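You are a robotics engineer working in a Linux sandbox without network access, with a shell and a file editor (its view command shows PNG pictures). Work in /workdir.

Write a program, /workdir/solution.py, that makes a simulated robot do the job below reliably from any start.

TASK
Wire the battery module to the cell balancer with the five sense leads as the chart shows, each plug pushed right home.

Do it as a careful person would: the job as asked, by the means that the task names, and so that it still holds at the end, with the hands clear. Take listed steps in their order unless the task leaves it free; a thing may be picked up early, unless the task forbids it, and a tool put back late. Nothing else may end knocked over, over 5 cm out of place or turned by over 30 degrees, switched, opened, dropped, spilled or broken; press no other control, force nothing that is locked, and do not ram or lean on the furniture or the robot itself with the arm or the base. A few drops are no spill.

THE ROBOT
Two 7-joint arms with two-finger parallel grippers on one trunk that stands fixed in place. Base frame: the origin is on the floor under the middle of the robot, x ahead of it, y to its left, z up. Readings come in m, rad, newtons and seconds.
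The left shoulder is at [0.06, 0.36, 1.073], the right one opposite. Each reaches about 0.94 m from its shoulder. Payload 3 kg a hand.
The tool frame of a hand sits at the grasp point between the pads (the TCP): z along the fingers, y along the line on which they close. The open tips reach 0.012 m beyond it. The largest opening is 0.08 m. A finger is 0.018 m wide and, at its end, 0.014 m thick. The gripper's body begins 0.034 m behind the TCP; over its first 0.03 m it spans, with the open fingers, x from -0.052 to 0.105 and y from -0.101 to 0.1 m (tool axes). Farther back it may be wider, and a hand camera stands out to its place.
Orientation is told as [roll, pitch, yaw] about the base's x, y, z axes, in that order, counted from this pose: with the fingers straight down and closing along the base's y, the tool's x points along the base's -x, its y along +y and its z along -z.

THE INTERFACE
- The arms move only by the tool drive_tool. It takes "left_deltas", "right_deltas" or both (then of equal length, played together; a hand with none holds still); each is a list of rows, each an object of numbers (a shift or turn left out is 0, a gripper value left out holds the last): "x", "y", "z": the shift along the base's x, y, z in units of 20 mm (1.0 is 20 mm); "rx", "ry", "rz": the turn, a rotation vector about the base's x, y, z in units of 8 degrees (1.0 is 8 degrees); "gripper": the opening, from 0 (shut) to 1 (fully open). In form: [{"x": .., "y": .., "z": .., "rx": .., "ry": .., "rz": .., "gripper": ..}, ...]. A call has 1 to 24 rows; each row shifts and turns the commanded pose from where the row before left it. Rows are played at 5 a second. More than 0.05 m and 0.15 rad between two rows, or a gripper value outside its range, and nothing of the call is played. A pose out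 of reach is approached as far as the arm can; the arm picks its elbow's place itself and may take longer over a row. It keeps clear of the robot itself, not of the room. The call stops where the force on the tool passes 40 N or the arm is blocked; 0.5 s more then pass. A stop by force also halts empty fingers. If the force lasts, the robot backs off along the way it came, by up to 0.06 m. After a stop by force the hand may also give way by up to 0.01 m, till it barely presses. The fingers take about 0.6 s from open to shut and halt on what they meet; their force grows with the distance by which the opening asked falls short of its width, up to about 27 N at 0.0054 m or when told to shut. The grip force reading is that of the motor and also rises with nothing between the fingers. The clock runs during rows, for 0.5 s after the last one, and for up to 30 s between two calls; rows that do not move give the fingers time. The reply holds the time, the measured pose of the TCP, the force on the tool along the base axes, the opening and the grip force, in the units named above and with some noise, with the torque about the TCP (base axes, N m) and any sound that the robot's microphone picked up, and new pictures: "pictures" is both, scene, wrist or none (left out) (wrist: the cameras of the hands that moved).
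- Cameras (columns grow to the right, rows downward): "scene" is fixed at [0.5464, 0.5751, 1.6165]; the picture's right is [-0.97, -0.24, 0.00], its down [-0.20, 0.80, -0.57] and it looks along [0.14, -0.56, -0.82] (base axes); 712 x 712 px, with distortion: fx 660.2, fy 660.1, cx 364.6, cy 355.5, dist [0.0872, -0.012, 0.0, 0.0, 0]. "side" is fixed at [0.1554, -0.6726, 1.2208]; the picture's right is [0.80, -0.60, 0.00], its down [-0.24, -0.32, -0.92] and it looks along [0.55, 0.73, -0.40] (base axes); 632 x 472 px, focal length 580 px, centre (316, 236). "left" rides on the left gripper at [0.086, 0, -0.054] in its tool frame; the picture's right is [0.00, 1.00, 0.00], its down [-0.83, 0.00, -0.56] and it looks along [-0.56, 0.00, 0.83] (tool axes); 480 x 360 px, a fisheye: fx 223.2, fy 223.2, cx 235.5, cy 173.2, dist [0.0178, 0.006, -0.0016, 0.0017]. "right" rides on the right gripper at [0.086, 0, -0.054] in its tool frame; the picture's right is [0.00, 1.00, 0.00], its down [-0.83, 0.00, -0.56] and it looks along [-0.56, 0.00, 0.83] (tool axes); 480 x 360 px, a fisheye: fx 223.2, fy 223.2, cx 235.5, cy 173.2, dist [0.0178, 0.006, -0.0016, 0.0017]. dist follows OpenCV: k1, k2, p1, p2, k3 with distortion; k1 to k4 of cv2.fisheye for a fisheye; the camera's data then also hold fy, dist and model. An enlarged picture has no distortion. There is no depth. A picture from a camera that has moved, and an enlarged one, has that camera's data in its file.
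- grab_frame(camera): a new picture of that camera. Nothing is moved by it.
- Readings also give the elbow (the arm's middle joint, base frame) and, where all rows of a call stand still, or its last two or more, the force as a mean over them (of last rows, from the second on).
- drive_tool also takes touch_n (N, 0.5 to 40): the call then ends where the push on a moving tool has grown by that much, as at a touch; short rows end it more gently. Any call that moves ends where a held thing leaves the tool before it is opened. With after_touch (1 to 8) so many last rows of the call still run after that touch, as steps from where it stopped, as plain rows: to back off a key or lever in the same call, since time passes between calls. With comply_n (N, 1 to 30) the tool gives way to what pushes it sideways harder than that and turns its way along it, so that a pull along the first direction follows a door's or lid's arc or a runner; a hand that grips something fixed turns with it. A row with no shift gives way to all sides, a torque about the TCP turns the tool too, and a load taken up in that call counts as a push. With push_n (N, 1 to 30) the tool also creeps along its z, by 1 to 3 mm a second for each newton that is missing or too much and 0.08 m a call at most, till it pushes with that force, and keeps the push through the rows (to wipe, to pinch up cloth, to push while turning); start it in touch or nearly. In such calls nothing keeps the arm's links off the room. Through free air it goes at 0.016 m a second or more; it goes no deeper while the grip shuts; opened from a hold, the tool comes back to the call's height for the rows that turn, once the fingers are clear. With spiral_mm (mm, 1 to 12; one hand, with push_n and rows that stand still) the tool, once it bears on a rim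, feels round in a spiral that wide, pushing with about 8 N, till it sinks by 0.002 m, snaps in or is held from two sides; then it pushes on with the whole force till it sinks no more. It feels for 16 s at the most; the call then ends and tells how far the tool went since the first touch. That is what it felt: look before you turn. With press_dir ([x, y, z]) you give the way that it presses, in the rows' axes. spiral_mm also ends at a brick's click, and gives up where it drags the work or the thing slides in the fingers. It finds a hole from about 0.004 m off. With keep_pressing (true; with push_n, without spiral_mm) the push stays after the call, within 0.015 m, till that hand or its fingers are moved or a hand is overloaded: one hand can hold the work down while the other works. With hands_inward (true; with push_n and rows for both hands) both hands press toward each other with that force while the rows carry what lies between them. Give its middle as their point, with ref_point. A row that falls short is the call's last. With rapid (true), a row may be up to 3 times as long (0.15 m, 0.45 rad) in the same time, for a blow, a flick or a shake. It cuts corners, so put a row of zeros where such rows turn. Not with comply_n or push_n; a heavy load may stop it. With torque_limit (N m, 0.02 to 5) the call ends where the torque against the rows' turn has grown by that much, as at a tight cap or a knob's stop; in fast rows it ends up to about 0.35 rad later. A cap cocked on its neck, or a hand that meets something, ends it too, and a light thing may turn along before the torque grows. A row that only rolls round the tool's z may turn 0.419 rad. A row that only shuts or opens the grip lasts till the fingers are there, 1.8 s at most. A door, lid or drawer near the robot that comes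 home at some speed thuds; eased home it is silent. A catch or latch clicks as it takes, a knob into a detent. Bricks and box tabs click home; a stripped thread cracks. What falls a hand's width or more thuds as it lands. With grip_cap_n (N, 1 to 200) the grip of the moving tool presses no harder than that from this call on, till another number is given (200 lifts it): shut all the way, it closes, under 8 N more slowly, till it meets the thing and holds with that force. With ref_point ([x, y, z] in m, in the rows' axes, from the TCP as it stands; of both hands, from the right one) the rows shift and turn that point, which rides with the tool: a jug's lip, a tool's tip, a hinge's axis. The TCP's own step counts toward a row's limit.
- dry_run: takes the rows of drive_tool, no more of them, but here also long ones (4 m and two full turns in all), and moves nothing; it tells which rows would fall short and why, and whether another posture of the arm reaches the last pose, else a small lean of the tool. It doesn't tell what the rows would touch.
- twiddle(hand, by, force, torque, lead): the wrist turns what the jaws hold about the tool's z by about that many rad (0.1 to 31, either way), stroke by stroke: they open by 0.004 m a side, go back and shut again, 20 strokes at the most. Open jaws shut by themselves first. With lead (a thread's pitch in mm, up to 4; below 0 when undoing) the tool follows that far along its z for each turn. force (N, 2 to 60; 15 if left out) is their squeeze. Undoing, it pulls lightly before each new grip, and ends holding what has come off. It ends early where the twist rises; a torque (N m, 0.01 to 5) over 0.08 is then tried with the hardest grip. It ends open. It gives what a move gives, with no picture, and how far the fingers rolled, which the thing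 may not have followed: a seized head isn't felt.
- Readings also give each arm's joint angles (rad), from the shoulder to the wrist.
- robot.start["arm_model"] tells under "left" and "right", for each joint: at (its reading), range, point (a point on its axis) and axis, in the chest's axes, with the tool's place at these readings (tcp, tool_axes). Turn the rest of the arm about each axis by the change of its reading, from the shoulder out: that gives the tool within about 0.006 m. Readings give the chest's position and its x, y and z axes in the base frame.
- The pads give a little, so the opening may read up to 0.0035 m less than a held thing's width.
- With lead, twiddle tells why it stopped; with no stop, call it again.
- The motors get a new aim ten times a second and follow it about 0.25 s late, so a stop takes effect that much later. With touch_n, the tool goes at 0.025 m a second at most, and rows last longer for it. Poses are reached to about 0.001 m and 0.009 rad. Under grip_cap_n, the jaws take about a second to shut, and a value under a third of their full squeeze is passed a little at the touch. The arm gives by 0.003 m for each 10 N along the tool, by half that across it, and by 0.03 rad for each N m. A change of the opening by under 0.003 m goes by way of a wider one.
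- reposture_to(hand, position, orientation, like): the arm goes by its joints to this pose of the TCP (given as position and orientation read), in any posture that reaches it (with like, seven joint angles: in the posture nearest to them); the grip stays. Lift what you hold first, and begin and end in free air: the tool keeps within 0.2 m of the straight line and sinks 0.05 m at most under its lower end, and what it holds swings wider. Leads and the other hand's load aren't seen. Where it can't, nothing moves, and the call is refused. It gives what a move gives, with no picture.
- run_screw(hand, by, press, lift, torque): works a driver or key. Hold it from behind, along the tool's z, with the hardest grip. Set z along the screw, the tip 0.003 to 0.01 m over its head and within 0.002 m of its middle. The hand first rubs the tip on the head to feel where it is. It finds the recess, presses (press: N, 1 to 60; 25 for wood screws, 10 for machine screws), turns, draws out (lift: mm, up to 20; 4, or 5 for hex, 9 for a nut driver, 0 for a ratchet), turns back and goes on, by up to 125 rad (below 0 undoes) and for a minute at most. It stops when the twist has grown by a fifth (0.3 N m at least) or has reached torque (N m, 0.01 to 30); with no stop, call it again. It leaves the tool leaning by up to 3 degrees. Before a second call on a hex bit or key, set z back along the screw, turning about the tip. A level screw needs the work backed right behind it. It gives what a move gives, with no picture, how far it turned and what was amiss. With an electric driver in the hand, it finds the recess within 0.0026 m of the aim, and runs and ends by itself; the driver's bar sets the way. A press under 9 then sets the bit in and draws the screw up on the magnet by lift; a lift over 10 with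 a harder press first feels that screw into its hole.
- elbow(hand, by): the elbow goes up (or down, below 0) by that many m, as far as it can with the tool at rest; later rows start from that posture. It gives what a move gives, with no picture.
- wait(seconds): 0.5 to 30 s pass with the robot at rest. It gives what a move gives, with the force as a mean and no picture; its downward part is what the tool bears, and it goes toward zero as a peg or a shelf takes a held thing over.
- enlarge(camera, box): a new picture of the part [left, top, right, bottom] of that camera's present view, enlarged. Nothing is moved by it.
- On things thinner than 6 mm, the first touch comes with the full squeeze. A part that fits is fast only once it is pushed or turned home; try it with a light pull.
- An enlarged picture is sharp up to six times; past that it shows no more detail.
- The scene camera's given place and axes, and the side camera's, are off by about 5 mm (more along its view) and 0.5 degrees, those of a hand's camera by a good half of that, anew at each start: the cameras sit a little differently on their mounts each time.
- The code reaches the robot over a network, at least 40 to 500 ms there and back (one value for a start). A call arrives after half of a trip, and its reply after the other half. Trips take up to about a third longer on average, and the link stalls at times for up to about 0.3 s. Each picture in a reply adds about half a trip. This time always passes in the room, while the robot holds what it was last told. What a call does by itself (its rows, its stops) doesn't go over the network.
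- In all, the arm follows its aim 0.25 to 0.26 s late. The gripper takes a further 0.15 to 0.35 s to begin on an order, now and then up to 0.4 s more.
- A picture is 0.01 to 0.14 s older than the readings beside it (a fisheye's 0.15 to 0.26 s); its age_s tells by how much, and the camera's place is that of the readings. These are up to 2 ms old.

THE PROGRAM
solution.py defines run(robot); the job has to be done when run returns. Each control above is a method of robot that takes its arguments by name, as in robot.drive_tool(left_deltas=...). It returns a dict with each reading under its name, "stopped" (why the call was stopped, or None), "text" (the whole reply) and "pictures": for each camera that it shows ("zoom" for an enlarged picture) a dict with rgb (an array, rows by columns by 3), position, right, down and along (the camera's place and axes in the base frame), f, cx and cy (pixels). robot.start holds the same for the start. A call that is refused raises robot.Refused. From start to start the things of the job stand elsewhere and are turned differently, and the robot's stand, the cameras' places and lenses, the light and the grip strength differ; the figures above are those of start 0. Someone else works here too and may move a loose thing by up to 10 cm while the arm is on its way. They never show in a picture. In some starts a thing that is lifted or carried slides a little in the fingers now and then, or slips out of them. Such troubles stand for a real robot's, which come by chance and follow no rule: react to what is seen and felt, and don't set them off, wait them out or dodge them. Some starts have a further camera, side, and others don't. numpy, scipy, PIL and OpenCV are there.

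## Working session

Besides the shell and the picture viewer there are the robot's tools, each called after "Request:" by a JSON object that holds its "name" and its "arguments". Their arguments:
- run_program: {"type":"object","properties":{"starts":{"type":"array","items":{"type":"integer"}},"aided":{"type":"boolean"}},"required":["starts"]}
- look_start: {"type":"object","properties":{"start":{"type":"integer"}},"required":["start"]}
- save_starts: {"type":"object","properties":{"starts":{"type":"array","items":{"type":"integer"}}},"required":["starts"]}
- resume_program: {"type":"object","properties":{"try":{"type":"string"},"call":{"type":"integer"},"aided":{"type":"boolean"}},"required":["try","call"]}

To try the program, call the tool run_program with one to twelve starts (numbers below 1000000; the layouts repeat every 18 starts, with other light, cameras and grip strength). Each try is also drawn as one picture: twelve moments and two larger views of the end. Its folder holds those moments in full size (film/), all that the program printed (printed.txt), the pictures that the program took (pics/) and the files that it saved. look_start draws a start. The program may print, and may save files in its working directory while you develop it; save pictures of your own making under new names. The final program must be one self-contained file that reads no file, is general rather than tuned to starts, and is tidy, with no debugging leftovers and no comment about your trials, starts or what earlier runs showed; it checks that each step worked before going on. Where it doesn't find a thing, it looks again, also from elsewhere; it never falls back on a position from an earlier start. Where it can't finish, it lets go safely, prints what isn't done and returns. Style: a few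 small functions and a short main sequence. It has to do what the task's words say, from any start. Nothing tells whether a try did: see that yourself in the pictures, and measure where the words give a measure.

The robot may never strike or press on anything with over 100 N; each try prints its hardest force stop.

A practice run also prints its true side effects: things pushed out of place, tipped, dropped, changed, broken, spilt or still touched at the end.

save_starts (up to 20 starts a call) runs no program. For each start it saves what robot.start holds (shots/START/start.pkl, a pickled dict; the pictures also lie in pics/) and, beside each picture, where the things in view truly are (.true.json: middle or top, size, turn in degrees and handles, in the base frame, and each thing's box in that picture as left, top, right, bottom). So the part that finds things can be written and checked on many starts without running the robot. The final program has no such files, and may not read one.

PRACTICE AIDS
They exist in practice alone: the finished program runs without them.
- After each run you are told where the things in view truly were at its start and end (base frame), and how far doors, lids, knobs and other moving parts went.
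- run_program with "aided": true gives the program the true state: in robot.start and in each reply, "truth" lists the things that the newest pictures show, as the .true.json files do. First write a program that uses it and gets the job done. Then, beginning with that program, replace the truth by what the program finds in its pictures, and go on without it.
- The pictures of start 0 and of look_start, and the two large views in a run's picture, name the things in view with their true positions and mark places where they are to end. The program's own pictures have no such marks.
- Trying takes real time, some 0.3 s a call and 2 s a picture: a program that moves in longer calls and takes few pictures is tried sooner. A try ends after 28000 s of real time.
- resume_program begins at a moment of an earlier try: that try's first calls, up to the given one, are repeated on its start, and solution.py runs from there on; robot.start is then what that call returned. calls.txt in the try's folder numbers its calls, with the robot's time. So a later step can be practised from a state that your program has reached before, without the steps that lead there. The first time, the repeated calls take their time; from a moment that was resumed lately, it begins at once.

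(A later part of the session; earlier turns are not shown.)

View /workdir/view/sc0.png

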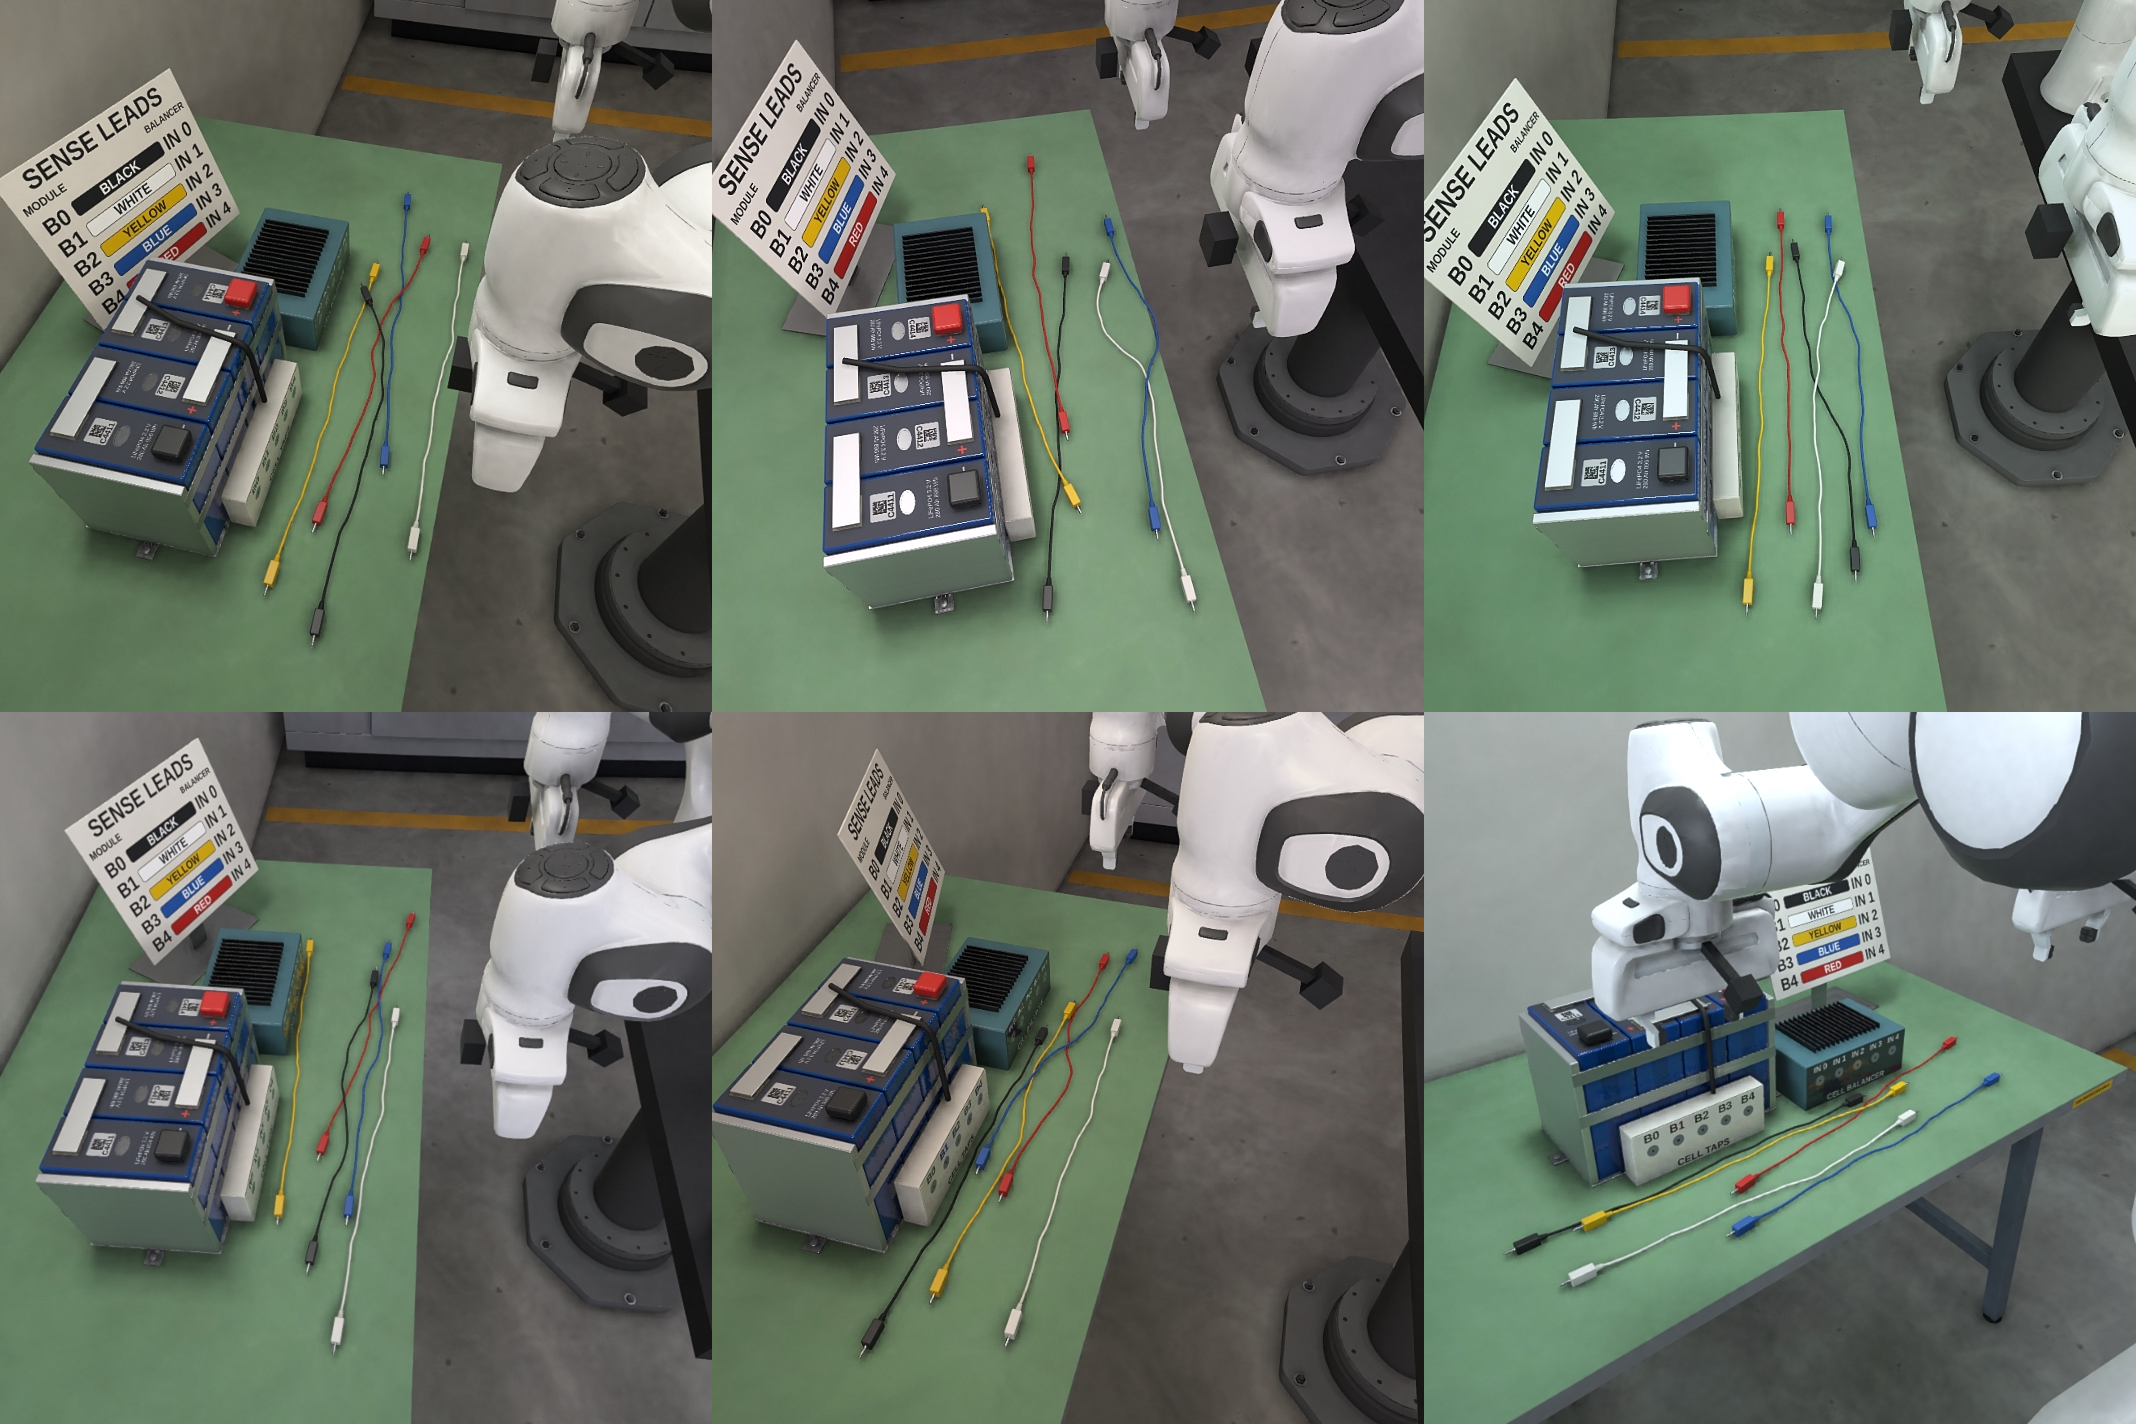

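View /workdir/view/sc1.png

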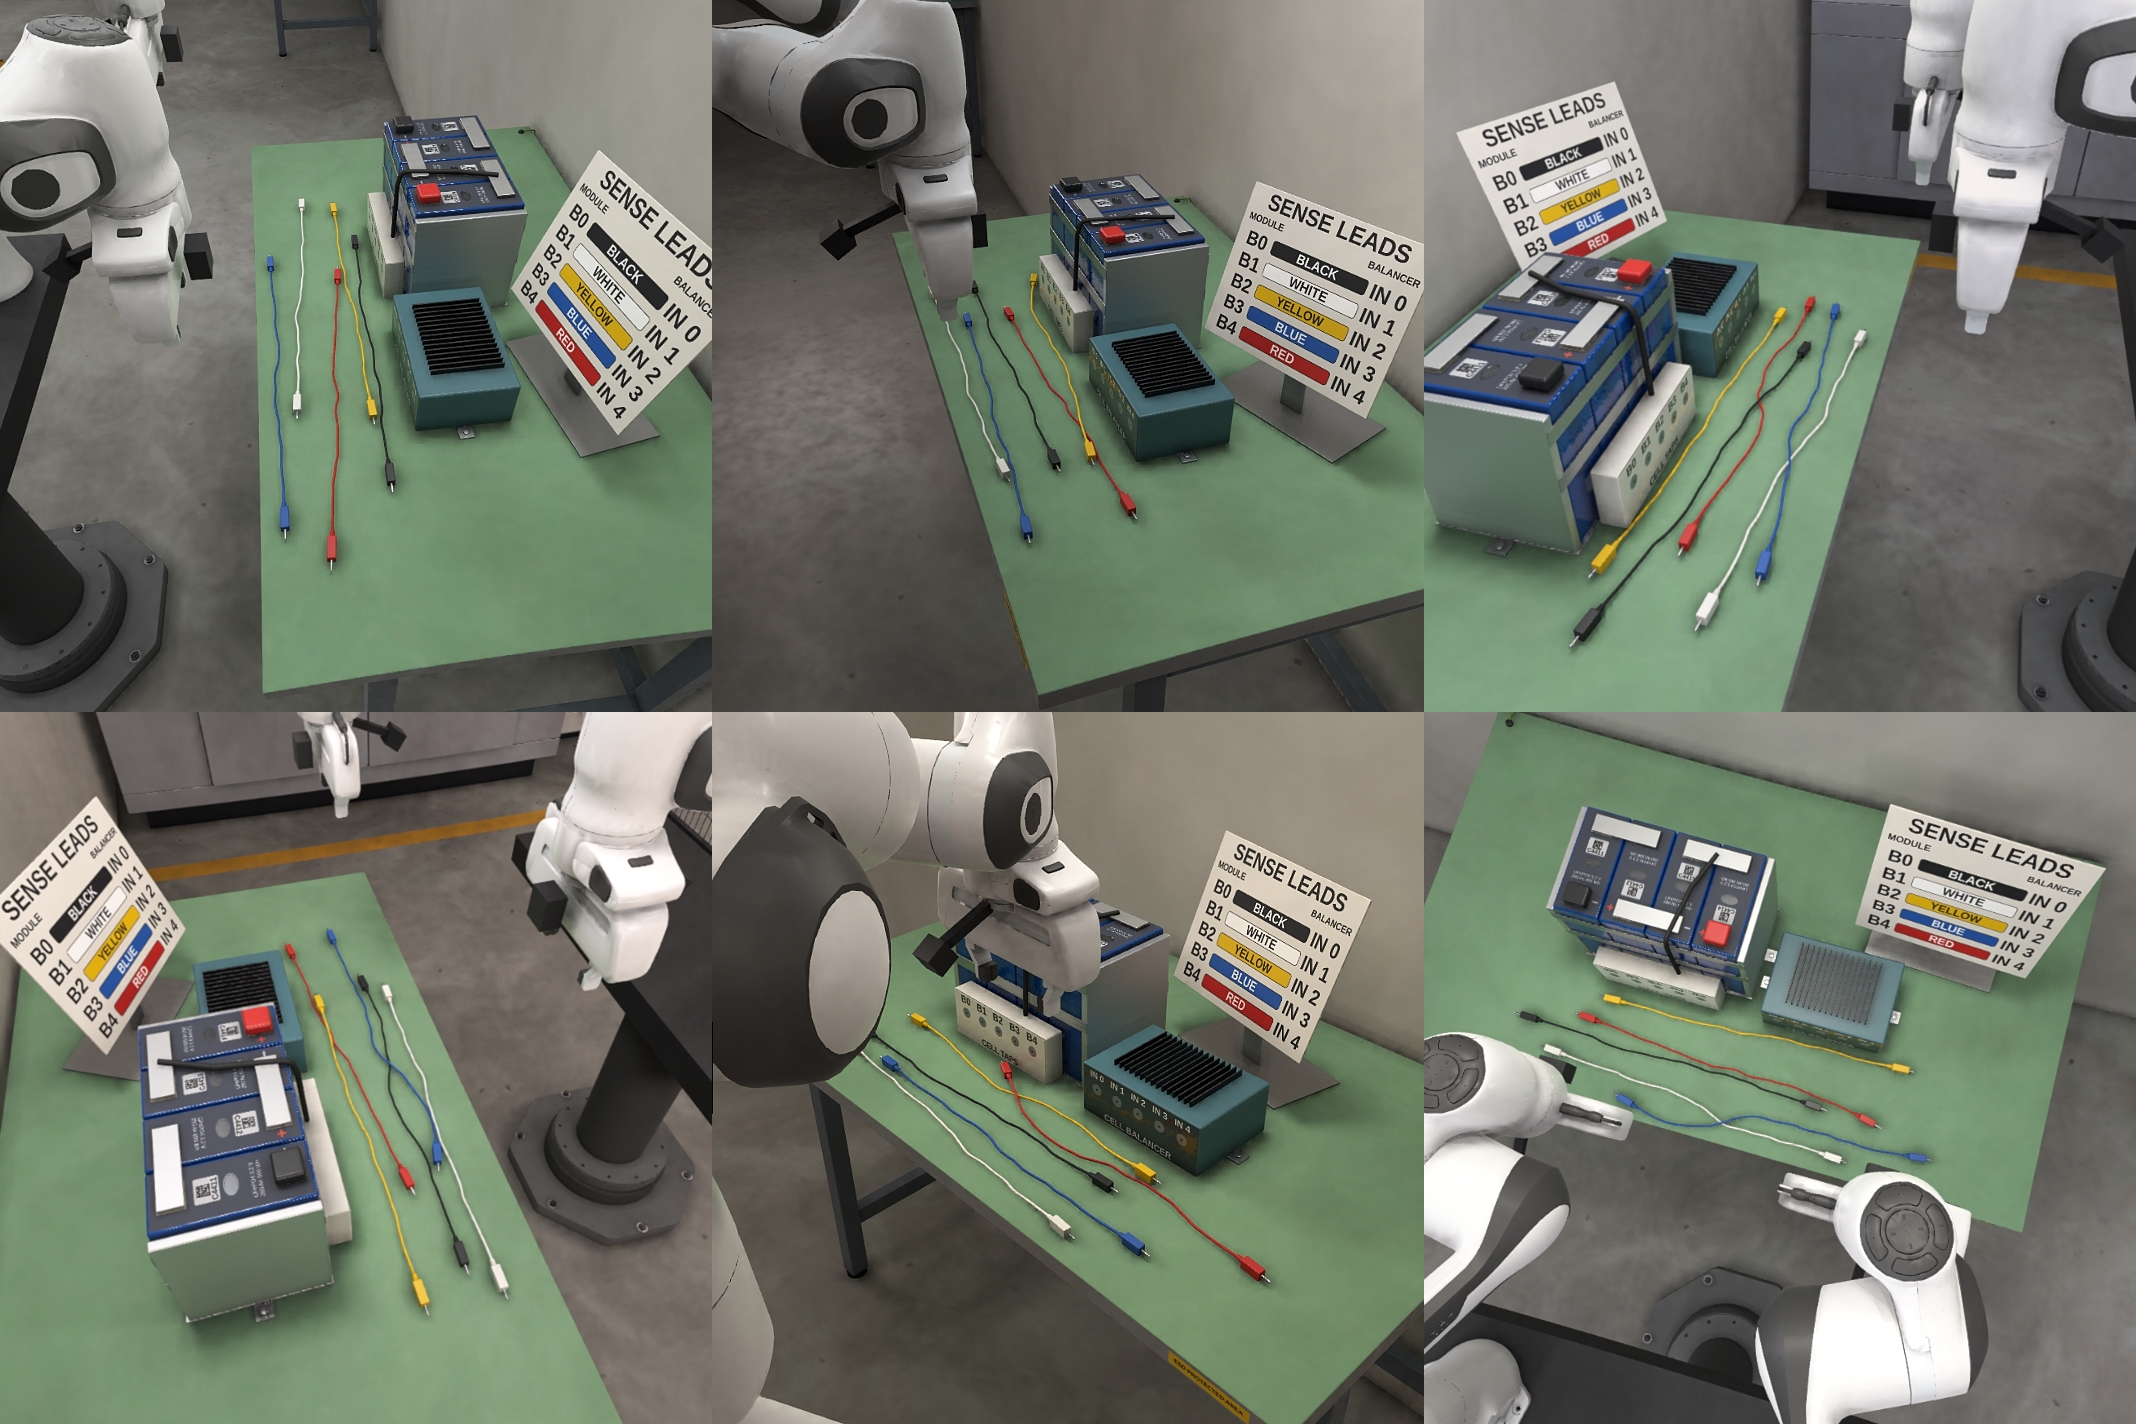

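View /workdir/view/sc2.png

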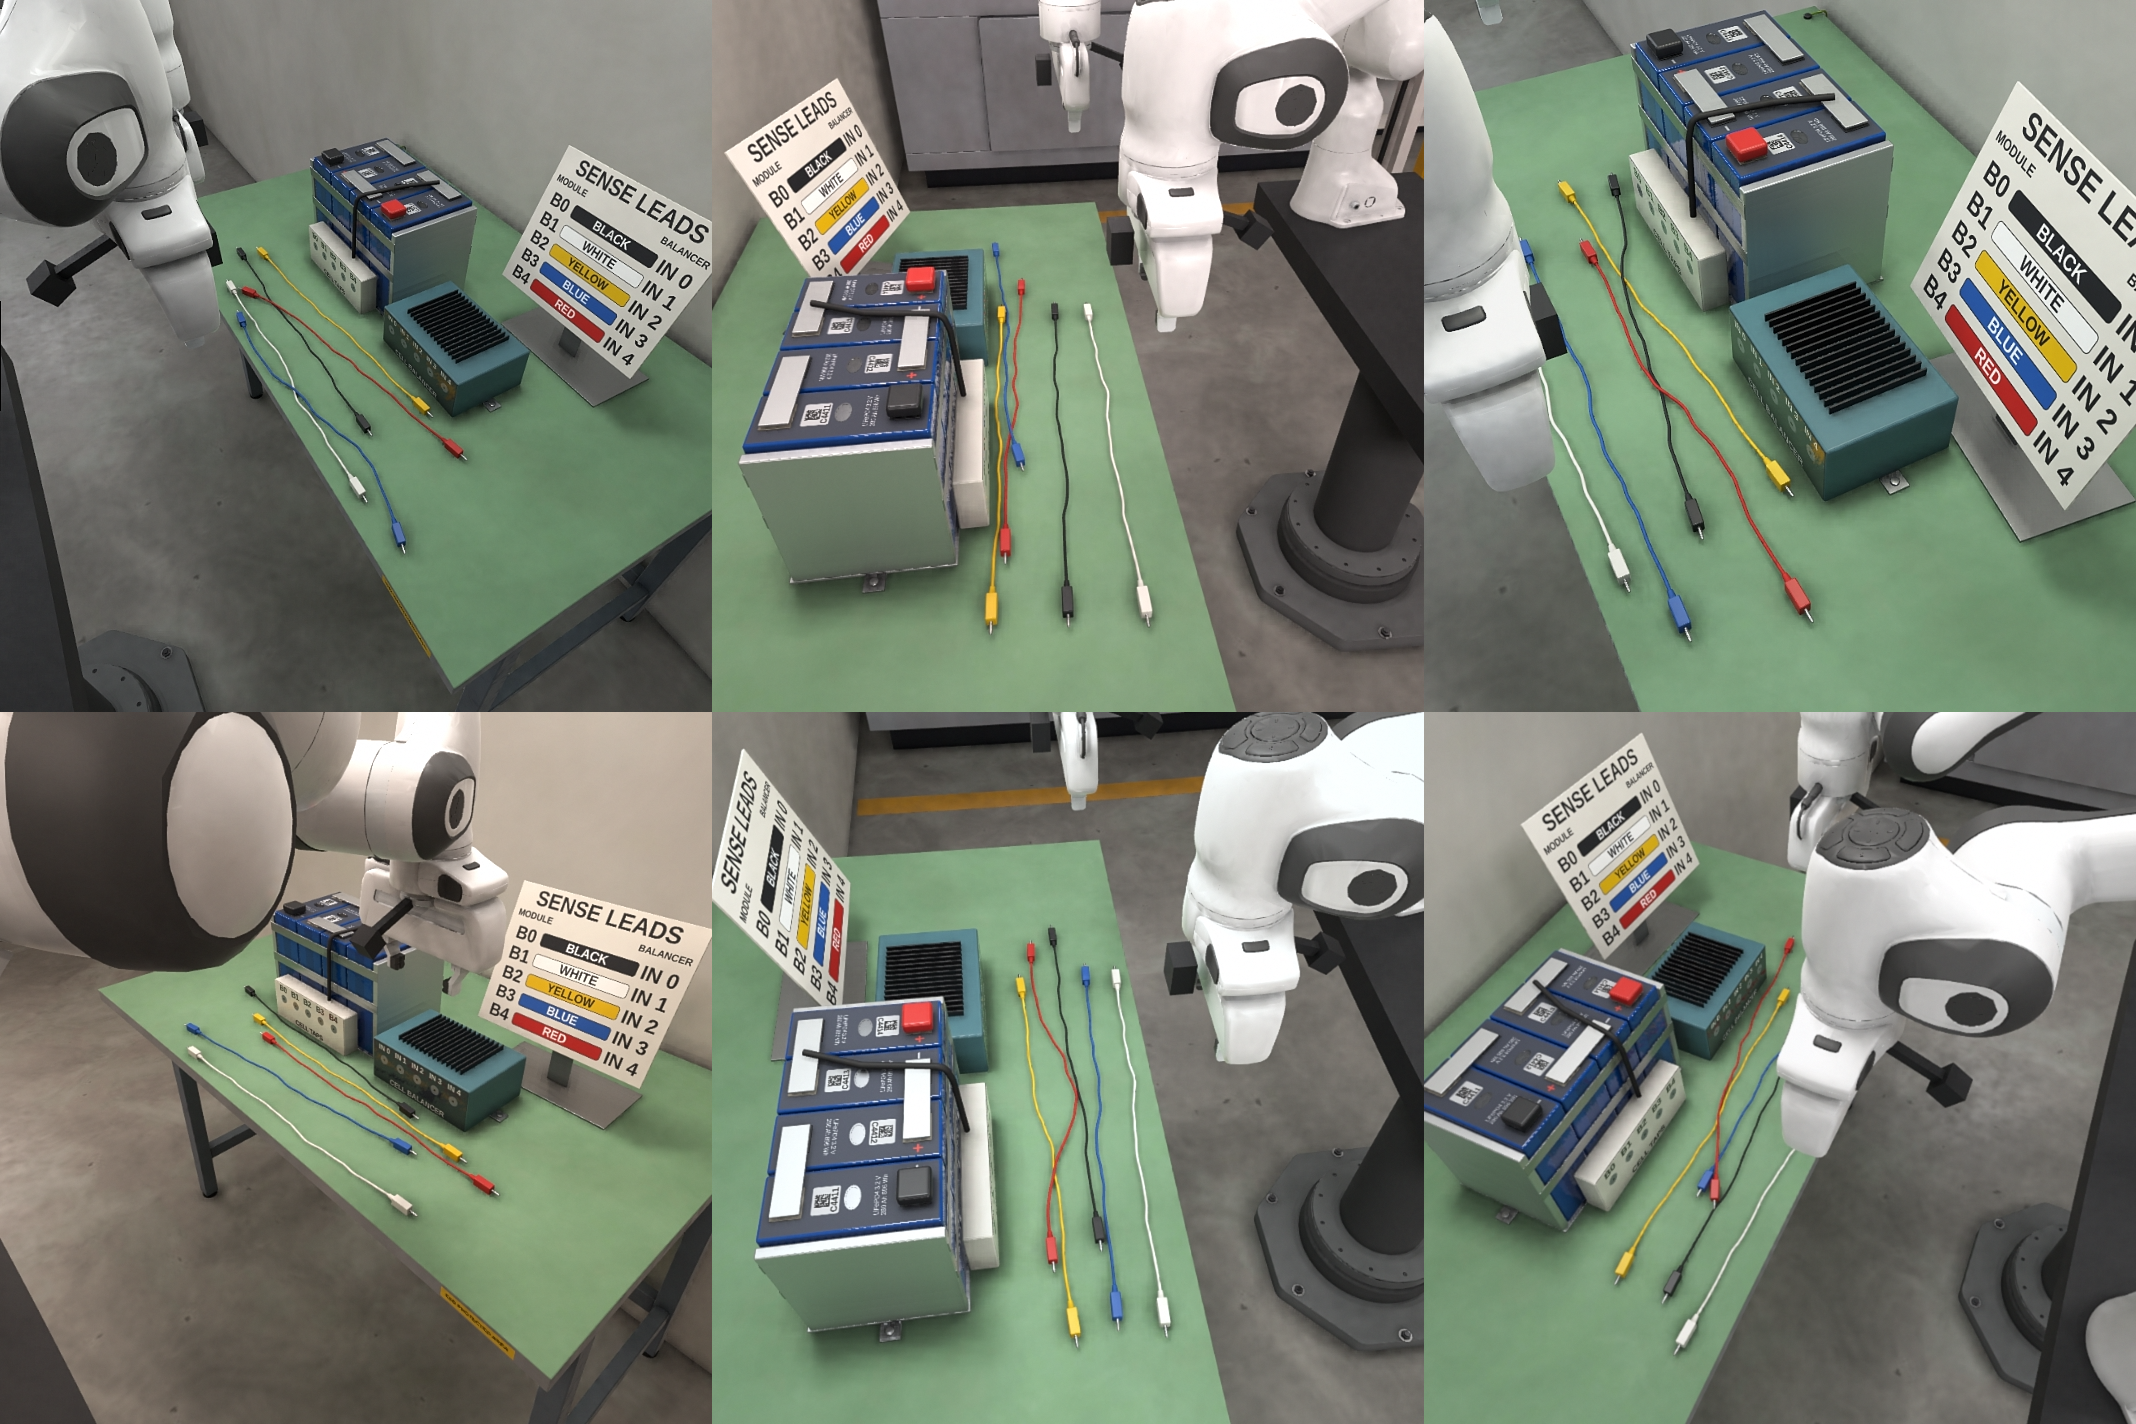

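```bash
cd /workdir; cat > dev/tr.py <<'E'
import json,glob
names=set()
for i in range(18):
    T={}
    for f in glob.glob(f'shots/{i}/pics/*.true.json'):
        for t in json.load(open(f))['things']:
            names.add(t['name'])
            if 'plug' in t['name']: T[(t['name'],tuple(t['centre']))]=t
    print(i,' '.join(f"{k[0][:3]}({k[1][0]:.2f},{k[1][1]:.2f},{k[1][2]:.3f},{t['yaw']:.0f})" for k,t in sorted(T.items(),key=lambda a:(a[0][1][1]<0,a[0][1][0]))))
print(names)
E
python3 dev/tr.py
```

```text
0 whi(0.56,0.26,0.747,-179) blu(0.62,0.15,0.747,-172) bla(0.66,0.38,0.747,-178) red(0.69,0.25,0.747,175) yel(0.73,0.34,0.747,179) whi(0.57,-0.29,0.747,-179) red(0.65,-0.29,0.747,175) blu(0.70,-0.39,0.747,-172) yel(0.72,-0.20,0.747,179) bla(0.72,-0.14,0.752,-148)
1 whi(0.59,0.06,0.747,155) whi(0.59,0.59,0.747,-180) blu(0.61,0.49,0.747,175) bla(0.66,0.04,0.747,168) red(0.71,0.33,0.747,-179) yel(0.72,0.44,0.747,-164) bla(0.77,0.57,0.747,168) blu(0.57,-0.04,0.747,180) red(0.68,-0.21,0.747,173) yel(0.78,-0.10,0.747,-176)
2 whi(0.59,0.06,0.749,162) blu(0.60,0.50,0.747,-179) bla(0.63,0.56,0.747,175) bla(0.67,0.02,0.747,-176) whi(0.68,0.60,0.747,170) red(0.71,0.49,0.747,178) yel(0.71,0.04,0.747,174) yel(0.77,0.58,0.747,174) blu(0.60,-0.04,0.747,176) red(0.69,-0.06,0.747,178)
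3 whi(0.64,0.53,0.747,175) blu(0.64,0.35,0.747,178) bla(0.68,0.43,0.747,174) red(0.69,0.26,0.747,170) yel(0.74,0.36,0.747,-177) red(0.58,-0.27,0.747,168) whi(0.59,-0.02,0.747,175) blu(0.62,-0.19,0.747,172) bla(0.64,-0.11,0.747,176) yel(0.77,-0.18,0.747,-177)
4 whi(0.62,0.48,0.747,-179) red(0.70,0.30,0.747,-178) yel(0.73,0.46,0.747,-179) blu(0.75,0.27,0.747,-178) bla(0.77,0.54,0.747,177) whi(0.64,-0.06,0.747,-179) blu(0.66,-0.27,0.747,171) red(0.70,-0.23,0.747,179) yel(0.72,-0.08,0.747,176) bla(0.75,-0.01,0.747,177)
5 blu(0.61,0.27,0.747,-176) whi(0.66,0.46,0.747,177) red(0.68,0.22,0.747,-169) yel(0.74,0.41,0.747,179) bla(0.75,0.50,0.747,179) blu(0.65,-0.28,0.747,-176) whi(0.66,-0.08,0.747,-176) yel(0.72,-0.13,0.747,-174) bla(0.74,-0.05,0.747,179) red(0.78,-0.32,0.747,-169)
6 blu(0.57,0.34,0.747,-180) whi(0.64,0.53,0.747,175) red(0.69,0.29,0.747,173) yel(0.71,0.50,0.747,-180) bla(0.74,0.39,0.747,178) blu(0.57,-0.20,0.747,-180) whi(0.60,-0.01,0.747,175) red(0.63,-0.25,0.747,173) yel(0.71,-0.04,0.747,-180) bla(0.72,-0.16,0.747,178)
7 whi(0.58,0.55,0.747,-179) whi(0.58,0.00,0.747,-175) blu(0.62,0.42,0.747,177) bla(0.66,0.55,0.747,-180) bla(0.66,0.00,0.747,-180) red(0.70,0.42,0.747,-177) yel(0.71,0.00,0.747,173) yel(0.78,0.54,0.747,160) blu(0.59,-0.12,0.747,175) red(0.73,-0.12,0.747,-177)
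8 whi(0.58,0.03,0.747,174) blu(0.60,0.50,0.747,-177) whi(0.64,0.57,0.747,174) bla(0.66,0.08,0.747,171) red(0.70,0.48,0.747,178) bla(0.75,0.62,0.747,170) yel(0.78,0.54,0.747,172) blu(0.64,-0.04,0.747,-176) red(0.69,-0.05,0.747,179) yel(0.73,-0.00,0.747,175)
9 whi(0.61,0.48,0.747,179) blu(0.62,0.29,0.747,166) bla(0.64,0.44,0.747,179) red(0.68,0.32,0.747,-173) yel(0.71,0.48,0.747,-179) whi(0.60,-0.06,0.747,179) bla(0.63,-0.10,0.747,-175) blu(0.66,-0.24,0.747,-176) yel(0.72,-0.07,0.747,-179) red(0.75,-0.22,0.747,-173)
10 whi(0.62,0.46,0.747,175) blu(0.63,0.38,0.747,178) bla(0.66,0.48,0.747,-179) yel(0.74,0.45,0.747,-178) red(0.75,0.23,0.747,153) whi(0.57,-0.08,0.747,175) blu(0.62,-0.17,0.747,178) bla(0.67,-0.06,0.747,-179) red(0.69,-0.29,0.747,174) yel(0.73,-0.09,0.747,178)
11 blu(0.57,0.28,0.747,165) whi(0.62,0.43,0.747,175) bla(0.67,0.49,0.747,179) red(0.69,0.39,0.747,175) yel(0.74,0.36,0.747,-178) whi(0.57,-0.11,0.747,176) blu(0.61,-0.25,0.747,-173) bla(0.65,-0.05,0.747,176) red(0.65,-0.15,0.747,167) yel(0.76,-0.18,0.747,-178)
12 blu(0.56,0.32,0.747,172) whi(0.58,0.42,0.747,179) red(0.61,0.39,0.747,-151) bla(0.65,0.52,0.747,179) yel(0.69,0.50,0.747,-174) whi(0.57,-0.12,0.747,180) blu(0.58,-0.22,0.747,165) bla(0.64,-0.03,0.747,179) red(0.74,-0.14,0.747,-170) yel(0.74,-0.04,0.747,-174)
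13 whi(0.61,0.51,0.747,180) bla(0.69,0.50,0.747,177) blu(0.73,0.28,0.747,-169) red(0.75,0.42,0.747,178) yel(0.77,0.50,0.747,178) whi(0.60,-0.04,0.747,180) bla(0.66,-0.04,0.747,177) red(0.71,-0.13,0.747,176) yel(0.75,-0.05,0.747,177) blu(0.76,-0.26,0.747,-177)
14 whi(0.58,0.38,0.747,179) blu(0.62,0.31,0.747,178) red(0.69,0.27,0.747,-178) yel(0.70,0.40,0.747,-175) bla(0.76,0.39,0.747,168) whi(0.57,-0.16,0.747,179) blu(0.60,-0.23,0.747,178) bla(0.65,-0.14,0.747,173) red(0.70,-0.27,0.747,-179) yel(0.74,-0.14,0.747,-175)
15 whi(0.56,0.36,0.747,-178) blu(0.60,0.45,0.747,-173) red(0.70,0.31,0.747,-180) yel(0.73,0.39,0.747,179) bla(0.78,0.51,0.747,174) whi(0.59,-0.18,0.747,-178) blu(0.67,-0.10,0.747,-173) red(0.70,-0.23,0.747,-180) yel(0.72,-0.16,0.747,179) bla(0.74,-0.04,0.747,176)
16 whi(0.59,0.36,0.747,177) blu(0.64,0.35,0.747,177) bla(0.65,0.26,0.747,-179) yel(0.69,0.36,0.747,-177) red(0.71,0.28,0.747,-179) whi(0.56,-0.18,0.747,177) blu(0.61,-0.19,0.747,177) bla(0.65,-0.29,0.747,-180) red(0.69,-0.25,0.747,176) yel(0.71,-0.18,0.747,-178)
17 whi(0.57,0.04,0.747,178) whi(0.59,0.58,0.747,178) bla(0.64,0.54,0.747,-178) red(0.65,0.40,0.748,-155) blu(0.67,0.39,0.747,-179) yel(0.71,0.54,0.747,-174) yel(0.72,0.00,0.747,-178) bla(0.66,-0.01,0.747,-178) blu(0.68,-0.15,0.747,-179) red(0.77,-0.13,0.747,-172)
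{'yellow plug', 'black plug', 'white plug', 'blue plug', 'blue sense lead', 'red sense lead', 'red plug', 'wiring chart', 'yellow sense lead', 'white sense lead', 'black sense lead'}
```

```bash
cd /workdir; cat > dev/base.py <<'E'
import pickle
import numpy as np
import cv2
from scipy.spatial.transform import Rotation as Rot
DOWN = np.diag([-1.0, 1.0, -1.0])
def att(yaw=0, tilt=0, roll=0):
    """yaw about z, tilt of the fingers toward the hand's front, roll about the front direction (deg)"""
    return Rot.from_euler('ZXY', [yaw, roll, -tilt], degrees=True).as_matrix() @ DOWN
class Bot:
    def __init__(s, robot):
        s.robot = robot; s.r = robot.start; s.n = 0
    def pose(s, h):
        return np.array(s.r[h+'_position']), Rot.from_euler('xyz', s.r[h+'_orientation']).as_matrix() @ DOWN
    def go(s, goals, step=0.04, turn=0.13, grip=None, **kw):
        d = {}
        for h, (p, R) in goals.items():
            p0, R0 = s.pose(h)
            d[h] = (np.array(p) - p0, Rot.from_matrix(R @ R0.T).as_rotvec())
        n = int(max(1, max(np.ceil(max(np.linalg.norm(a)/step, np.linalg.norm(b)/turn)) for a, b in d.values())))
        k = n
        while k > 0:
            m = min(24, k); k -= m
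            args = {}
            for h, (a, b) in d.items():
                row = dict(zip(['x','y','z','rx','ry','rz'], map(float, np.r_[a/n/0.02, np.degrees(b)/n/8])))
                if grip is not None: row['gripper'] = grip
                args[h+'_deltas'] = [row]*m
            s.r = s.robot.drive_tool(**args, **kw)
            if s.r['stopped']: print('STOPPED', s.r['stopped']); break
        return s.r
    def save(s, name, r):
        pickle.dump((r, s.r), open(name+'.pkl', 'wb'))
E
cat > dev/e1.py <<'E'
def run(robot):
    b = Bot(robot)
    print(robot.start.get('truth'))
    r = b.go({'left': ([0.62, 0.20, 0.85], att(0, 30)), 'right': ([0.62, -0.15, 0.85], att(0, 30))})
    print(r['text'])
    for h in ('left', 'right'):
        r = robot.grab_frame(camera=h); b.save('a_'+h, r); print(r['text'])
        r = robot.enlarge(camera=h, box=[140, 100, 340, 250]); b.save('b_'+h, r); print(r['text'])
        print({k: (v if k != 'rgb' else v.shape) for k, v in r['pictures']['zoom'].items()})
    r = b.go({'left': ([0.70, 0.20, 0.82], att(0, 40)), 'right': ([0.70, -0.15, 0.82], att(0, 40))})
    print(r['text'])
    for h in ('left', 'right'):
        r = robot.grab_frame(camera=h); b.save('c_'+h, r)
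        r = robot.enlarge(camera=h, box=[120, 70, 360, 250]); b.save('d_'+h, r)
        print({k: (v if k != 'rgb' else v.shape) for k, v in r['pictures']['zoom'].items()})
    r = robot.enlarge(camera='side', box=[250, 150, 550, 350]); b.save('e', r)
    r = robot.enlarge(camera='side', box=[380, 350, 480, 430]); b.save('f', r)
    print(r.keys(), r.get('truth'))
E
cat dev/base.py dev/e1.py > solution.py
```

```text
(no output)
```

Request:
{"name": "run_program", "arguments": {"starts": [0], "aided": true}}

```text
start 0: the program ran to its end; ended at 6 s after 12 calls; force stops 0; side effects: none; picture: runs/002_start0/film.png
truly, at the start (base frame, m): black sense lead middle [0.662, 0.113, 0.743]; black plug middle [0.657, 0.384, 0.747], turned -178.0 degrees; black plug middle [0.722, -0.145, 0.752], turned -148.0 degrees; white sense lead middle [0.569, -0.017, 0.742]; white plug middle [0.562, 0.255, 0.747], turned -179.0 degrees; white plug middle [0.575, -0.289, 0.747], turned -179.0 degrees; yellow sense lead middle [0.726, 0.069, 0.742]; yellow plug middle [0.731, 0.341, 0.747], turned 179.0 degrees; yellow plug middle [0.72, -0.203, 0.747], turned 179.0 degrees; blue sense lead middle [0.663, -0.123, 0.742]; blue plug middle [0.625, 0.146, 0.747], turned -172.0 degrees; blue plug middle [0.701, -0.392, 0.747], turned -172.0 degrees; red sense lead middle [0.674, -0.02, 0.743]; red plug middle [0.693, 0.249, 0.747], turned 175.0 degrees; red plug middle [0.646, -0.288, 0.747], turned 175.0 degrees
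truly, at the end (base frame, m): black sense lead middle [0.662, 0.113, 0.743]; black plug middle [0.657, 0.384, 0.747], turned -178.0 degrees; black plug middle [0.722, -0.145, 0.752], turned -148.0 degrees; white sense lead middle [0.569, -0.017, 0.742]; white plug middle [0.562, 0.255, 0.747], turned -179.0 degrees; white plug middle [0.575, -0.289, 0.747], turned -179.0 degrees; yellow sense lead middle [0.726, 0.069, 0.742]; yellow plug middle [0.731, 0.341, 0.747], turned 179.0 degrees; yellow plug middle [0.72, -0.203, 0.747], turned 179.0 degrees; blue sense lead middle [0.663, -0.123, 0.742]; blue plug middle [0.625, 0.146, 0.747], turned -172.0 degrees; blue plug middle [0.701, -0.392, 0.747], turned -172.0 degrees; red sense lead middle [0.674, -0.02, 0.743]; red plug middle [0.693, 0.249, 0.747], turned 175.0 degrees; red plug middle [0.646, -0.288, 0.747], turned 175.0 degrees; wiring chart middle [1.06, -0.077, 0.902], turned -111.0 degrees
': 'black sense lead', 'centre': [0.662, 0.113, 0.743], 'corners': [[0.709, -0.123, 0.751], [0.709, -0.123, 0.751], [0.658, 0.359, 0.747], [0.658, 0.359, 0.747]], 'top_z': 0.751}, {'name': 'black plug', 'centre': [0.657, 0.384, 0.747], 'size': [0.012, 0.014, 0.054], 'yaw': -178.0, 'tilt': 90, 'foot_top_z': [0.74, 0.754]}, {'name': 'black plug', 'centre': [0.722, -0.145, 0.752], 'size': [0.012, 0.014, 0.054], 'yaw': -148.0, 'tilt': 91, 'foot_top_z': [0.744, 0.76]}, {'name': 'white sense lead', 'centre': [0.569, -0.017, 0.742], 'corners': [[0.575, -0.264, 0.747], [0.575, -0.264, 0.747], [0.562, 0.23, 0.747], [0.562, 0.23, 0.747]], 'top_z': 0.747}, {'name': 'white plug', 'centre': [0.562, 0.255, 0.747], 'size': [0.012, 0.014, 0.054], 'yaw': -179.0, 'tilt': 90, 'foot_top_z': [0.74, 0.754]}, {'name': 'white plug', 'centre':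 [0.575, -0.289, 0.747], 'size': [0.012, 0.014, 0.054], 'yaw': -179.0, 'tilt': 90, 'foot_top_z': [0.74, 0.754]}, {'name': 'yellow sense lead', 'centre': [0.726, 0.069, 0.742], 'corners': [[0.721, -0.178, 0.747], [0.721, -0.178, 0.747], [0.731, 0.316, 0.747], [0.731, 0.316, 0.747]], 'top_z': 0.747}, {'name': 'yellow plug', 'centre': [0.731, 0.341, 0.747], 'size': [0.012, 0.014, 0.054], 'yaw': 179.0, 'tilt': 90, 'foot_top_z': [0.74, 0.754]}, {'name': 'yellow plug', 'centre': [0.72, -0.203, 0.747], 'size': [0.012, 0.014, 0.054], 'yaw': 179.0, 'tilt': 90, 'foot_top_z': [0.74, 0.754]}, {'name': 'blue sense lead', 'centre': [0.663, -0.123, 0.742], 'corners': [[0.697, -0.367, 0.747], [0.697, -0.367, 0.747], [0.629, 0.122, 0.747], [0.629, 0.122, 0.747]], 'top_z': 0.747}, {'name': 'blue plug', 'centre': [0.625, 0.146, 0.747], 'size': [0.012, 0.014, 0.054], 'yaw': -172.0, 'tilt': 90, 'foot_top_z': [0.74, 0.754]}, {'name': 'blue plug', 'centre': [0.701, -0.392, 0.747], 'size': [0.012, 0.014, 0.054], 'yaw': -172.0, 'tilt': 90, 'foot_top_z': [0.74, 0.754]}, {'name': 'red sense lead', 'centre': [0.674, -0.02, 0.743], 'corners': [[0.648, -0.263, 0.747], [0.691, 0.224, 0.747], [0.691, 0.224, 0.747], [0.648, -0.263, 0.747]], 'top_z': 0.747}, {'name': 'red plug', 'centre': [0.693, 0.249, 0.747], 'size': [0.012, 0.014, 0.054], 'yaw': 175.0, 'tilt': 90, 'foot_top_z': [0.74, 0.754]}, {'name': 'red plug', 'centre': [0.646, -0.288, 0.747], 'size': [0.012, 0.014, 0.054], 'yaw': 175.0, 'tilt': 90, 'foot_top_z': [0.74, 0.754]}, {'name': 'wiring chart', 'centre': [1.06, -0.077, 0.902], 'size': [0.3, 0.13, 0.324], 'yaw': -111.0, 'tilt': 0, 'foot_top_z': [0.74, 1.064]}]
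```

```bash
cd /workdir; ls -R runs | head -60; cut -c1-400 runs/002_start0/printed.txt | head -90; cat runs/002_start0/calls.txt | cut -c1-200
```

```text
runs:
002_start0

runs/002_start0:
a_left.pkl
a_right.pkl
b_left.pkl
b_right.pkl
c_left.pkl
c_right.pkl
calls.txt
d_left.pkl
d_right.pkl
e.pkl
f.pkl
film
film.png
pics
printed.txt
solution.py

runs/002_start0/film:
00_0s.png
01_0s.png
02_0s.png
03_5s.png
04_5s.png
05_5s.png
06_5s.png
07_5s.png
08_5s.png
09_6s.png
10_6s.png
11_6s.png

runs/002_start0/pics:
000_left.json
000_left.png
000_right.json
000_right.png
000_scene.json
000_scene.png
000_side.json
000_side.png
002_left.json
002_left.png
003_zoom.json
003_zoom.png
004_right.json
004_right.png
005_zoom.json
005_zoom.png
007_left.json
007_left.png
008_zoom.json
008_zoom.png
009_right.json
009_right.png
011_zoom.json
011_zoom.png
[{'name': 'black sense lead', 'centre': [0.662, 0.113, 0.743], 'corners': [[0.709, -0.123, 0.751], [0.709, -0.123, 0.751], [0.658, 0.359, 0.747], [0.658, 0.359, 0.747]], 'top_z': 0.751}, {'name': 'black plug', 'centre': [0.657, 0.384, 0.747], 'size': [0.012, 0.014, 0.054], 'yaw': -178.0, 'tilt': 90, 'foot_top_z': [0.74, 0.754]}, {'name': 'black plug', 'centre': [0.722, -0.145, 0.752], 'size': [0.0
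time_s: 2.4
left_position: [0.618, 0.1992, 0.8514]
left_orientation: [0.002, -0.525, 0.003]
left_contact_force: [1.0, -0.7, -0.3]
left_moment: [-0.07, 0.02, -0.02]
left_gripper_width: 0.08
left_gripper_force: 0.1
left_joint angles: [0.66, 0.471, -0.52, 2.246, -1.215, -0.11, 1.491]
left_elbow: [0.2493, 0.2654, 1.3211]
right_position: [0.6218, -0.1509, 0.8505]
right_orientation: [-0.004, -0.522, 0.002]
right_contact_force: [-0.2, 0.4, -0.7]
right_moment: [-0.02, -0.03, -0.04]
right_gripper_width: 0.0799
right_gripper_force: 0.1
right_joint angles: [0.497, 0.459, -0.251, 2.182, -1.246, 0.04, 1.534]
right_elbow: [0.2563, -0.2756, 1.3219]
left joints allow a turn about the tool's z of: [5.236, -2.793]
right joints allow a turn about the tool's z of: [2.618, -5.236]
chest position: [0.0003, 0.0002, 1.073]
chest axes: [[1.0, 0.0001, -0.0002], [-0.0001, 1.0, -0.0002], [0.0002, 0.0002, 1.0]]
taken
2.15 times; it has an f, cx and cy of its own
{'position': array([0.5159, 0.199 , 0.856 ]), 'right': array([-0.0034,  1.    ,  0.0027]), 'down': array([ 0.433 , -0.0011,  0.9015]), 'along': array([ 0.9015,  0.0042, -0.433 ]), 'f': 480.8, 'cx': 227.5, 'cy': 235.2, 'age_s': 0.223, 'rgb': (480, 480, 3)}
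taken
2.15 times; it has an f, cx and cy of its own
{'position': array([ 0.519 , -0.1524,  0.855 ]), 'right': array([-2.6e-03,  1.0e+00, -9.0e-04]), 'down': array([0.4353, 0.0019, 0.9003]), 'along': array([ 0.9003,  0.002 , -0.4353]), 'f': 480.8, 'cx': 227.5, 'cy': 235.2, 'age_s': 0.193, 'rgb': (480, 480, 3)}
time_s: 4.6
left_position: [0.7019, 0.1997, 0.8179]
left_orientation: [-0.002, -0.695, -0.009]
left_contact_force: [-0.6, 0.2, 0.2]
left_moment: [0.02, -0.04, 0.01]
left_gripper_width: 0.08
left_gripper_force: 0.1
left_joint angles: [0.918, 0.93, -0.88, 1.998, -0.922, -0.435, 1.517]
left_elbow: [0.2835, 0.1704, 1.2231]
right_position: [0.6996, -0.1482, 0.819]
right_orientation: [0.004, -0.698, -0.005]
right_contact_force: [-0.7, -0.7, -0.3]
right_moment: [0.05, -0.02, 0.03]
right_gripper_width: 0.0799
right_gripper_force: 0.0
right_joint angles: [0.185, 0.681, 0.068, 1.836, -1.895, 0.195, 2.061]
right_elbow: [0.3168, -0.3064, 1.2665]
left joints allow a turn about the tool's z of: [5.411, -2.967]
right joints allow a turn about the tool's z of: [0.0, -6.283]
chest position: [0.0002, -0.0001, 1.073]
chest axes: [[1.0, -0.0001, -0.0001], [0.0001, 1.0, 0.0001], [0.0001, -0.0001, 1.0]]
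{'position': array([0.6016, 0.2009, 0.8055]), 'right': array([7.5e-03, 1.0e+00, 8.0e-04]), 'down': array([ 0.2743, -0.0028,  0.9616]), 'along': array([ 0.9616, -0.007 , -0.2743]), 'f': 374.0, 'cx': 228.8, 'cy': 269.2, 'age_s': 0.221, 'rgb': (480, 480, 3)}
{'position': array([ 0.5981, -0.1495,  0.8052]), 'right': array([9.0e-04, 1.0e+00, 5.4e-03]), 'down': array([ 0.2723, -0.0055,  0.9622]), 'along': array([ 9.622e-01,  7.000e-04, -2.723e-01]), 'f': 374.0, 'cx': 228.8, 'cy': 269.2, 'age_s': 0.2, 'rgb': (480, 480, 3)}
dict_keys(['stopped', 'text', '5.90 times; it has an f, cx and cy of its own', 'truth', 'pictures']) [{'name': 'black sense lead', 'centre': [0.662, 0.113, 0.743], 'corners': [[0.709, -0.123, 0.751], [0.709, -0.123, 0.751], [0.658, 0.359, 0.747], [0.658, 0.359, 0.747]], 'top_z': 0.751}, {'name': 'black plug', 'centre': [0.657, 0.384, 0.747], 'size': [0.012, 0.014, 0.054], 'yaw': -178.0, 'tilt': 90
1 2.4 s drive_tool
2 2.5 s grab_frame
3 2.7 s enlarge
4 2.9 s grab_frame
5 3.0 s enlarge
6 4.6 s drive_tool
7 4.7 s grab_frame
8 4.9 s enlarge
9 5.1 s grab_frame
10 5.3 s enlarge
11 5.5 s enlarge
12 5.6 s enlarge
```

```bash
cd /workdir; cat > dev/show.py <<'E'
import sys,pickle,glob
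sys.path.insert(0,'/workdir/dev')
from mont import mont
ims=[]
for f in sys.argv[3:]:
    r=pickle.load(open(f,'rb'))[0]
    ims+= [p['rgb'] for p in r['pictures'].values()]
mont(ims,int(sys.argv[2]),sys.argv[1])
E
cd runs/002_start0; python3 ../../dev/show.py a.png 4 a_left.pkl b_left.pkl a_right.pkl b_right.pkl c_left.pkl d_left.pkl c_right.pkl d_right.pkl;  python3 ../../dev/show.py b.png 2 e.pkl f.pkl
```

```text
(no output)
```

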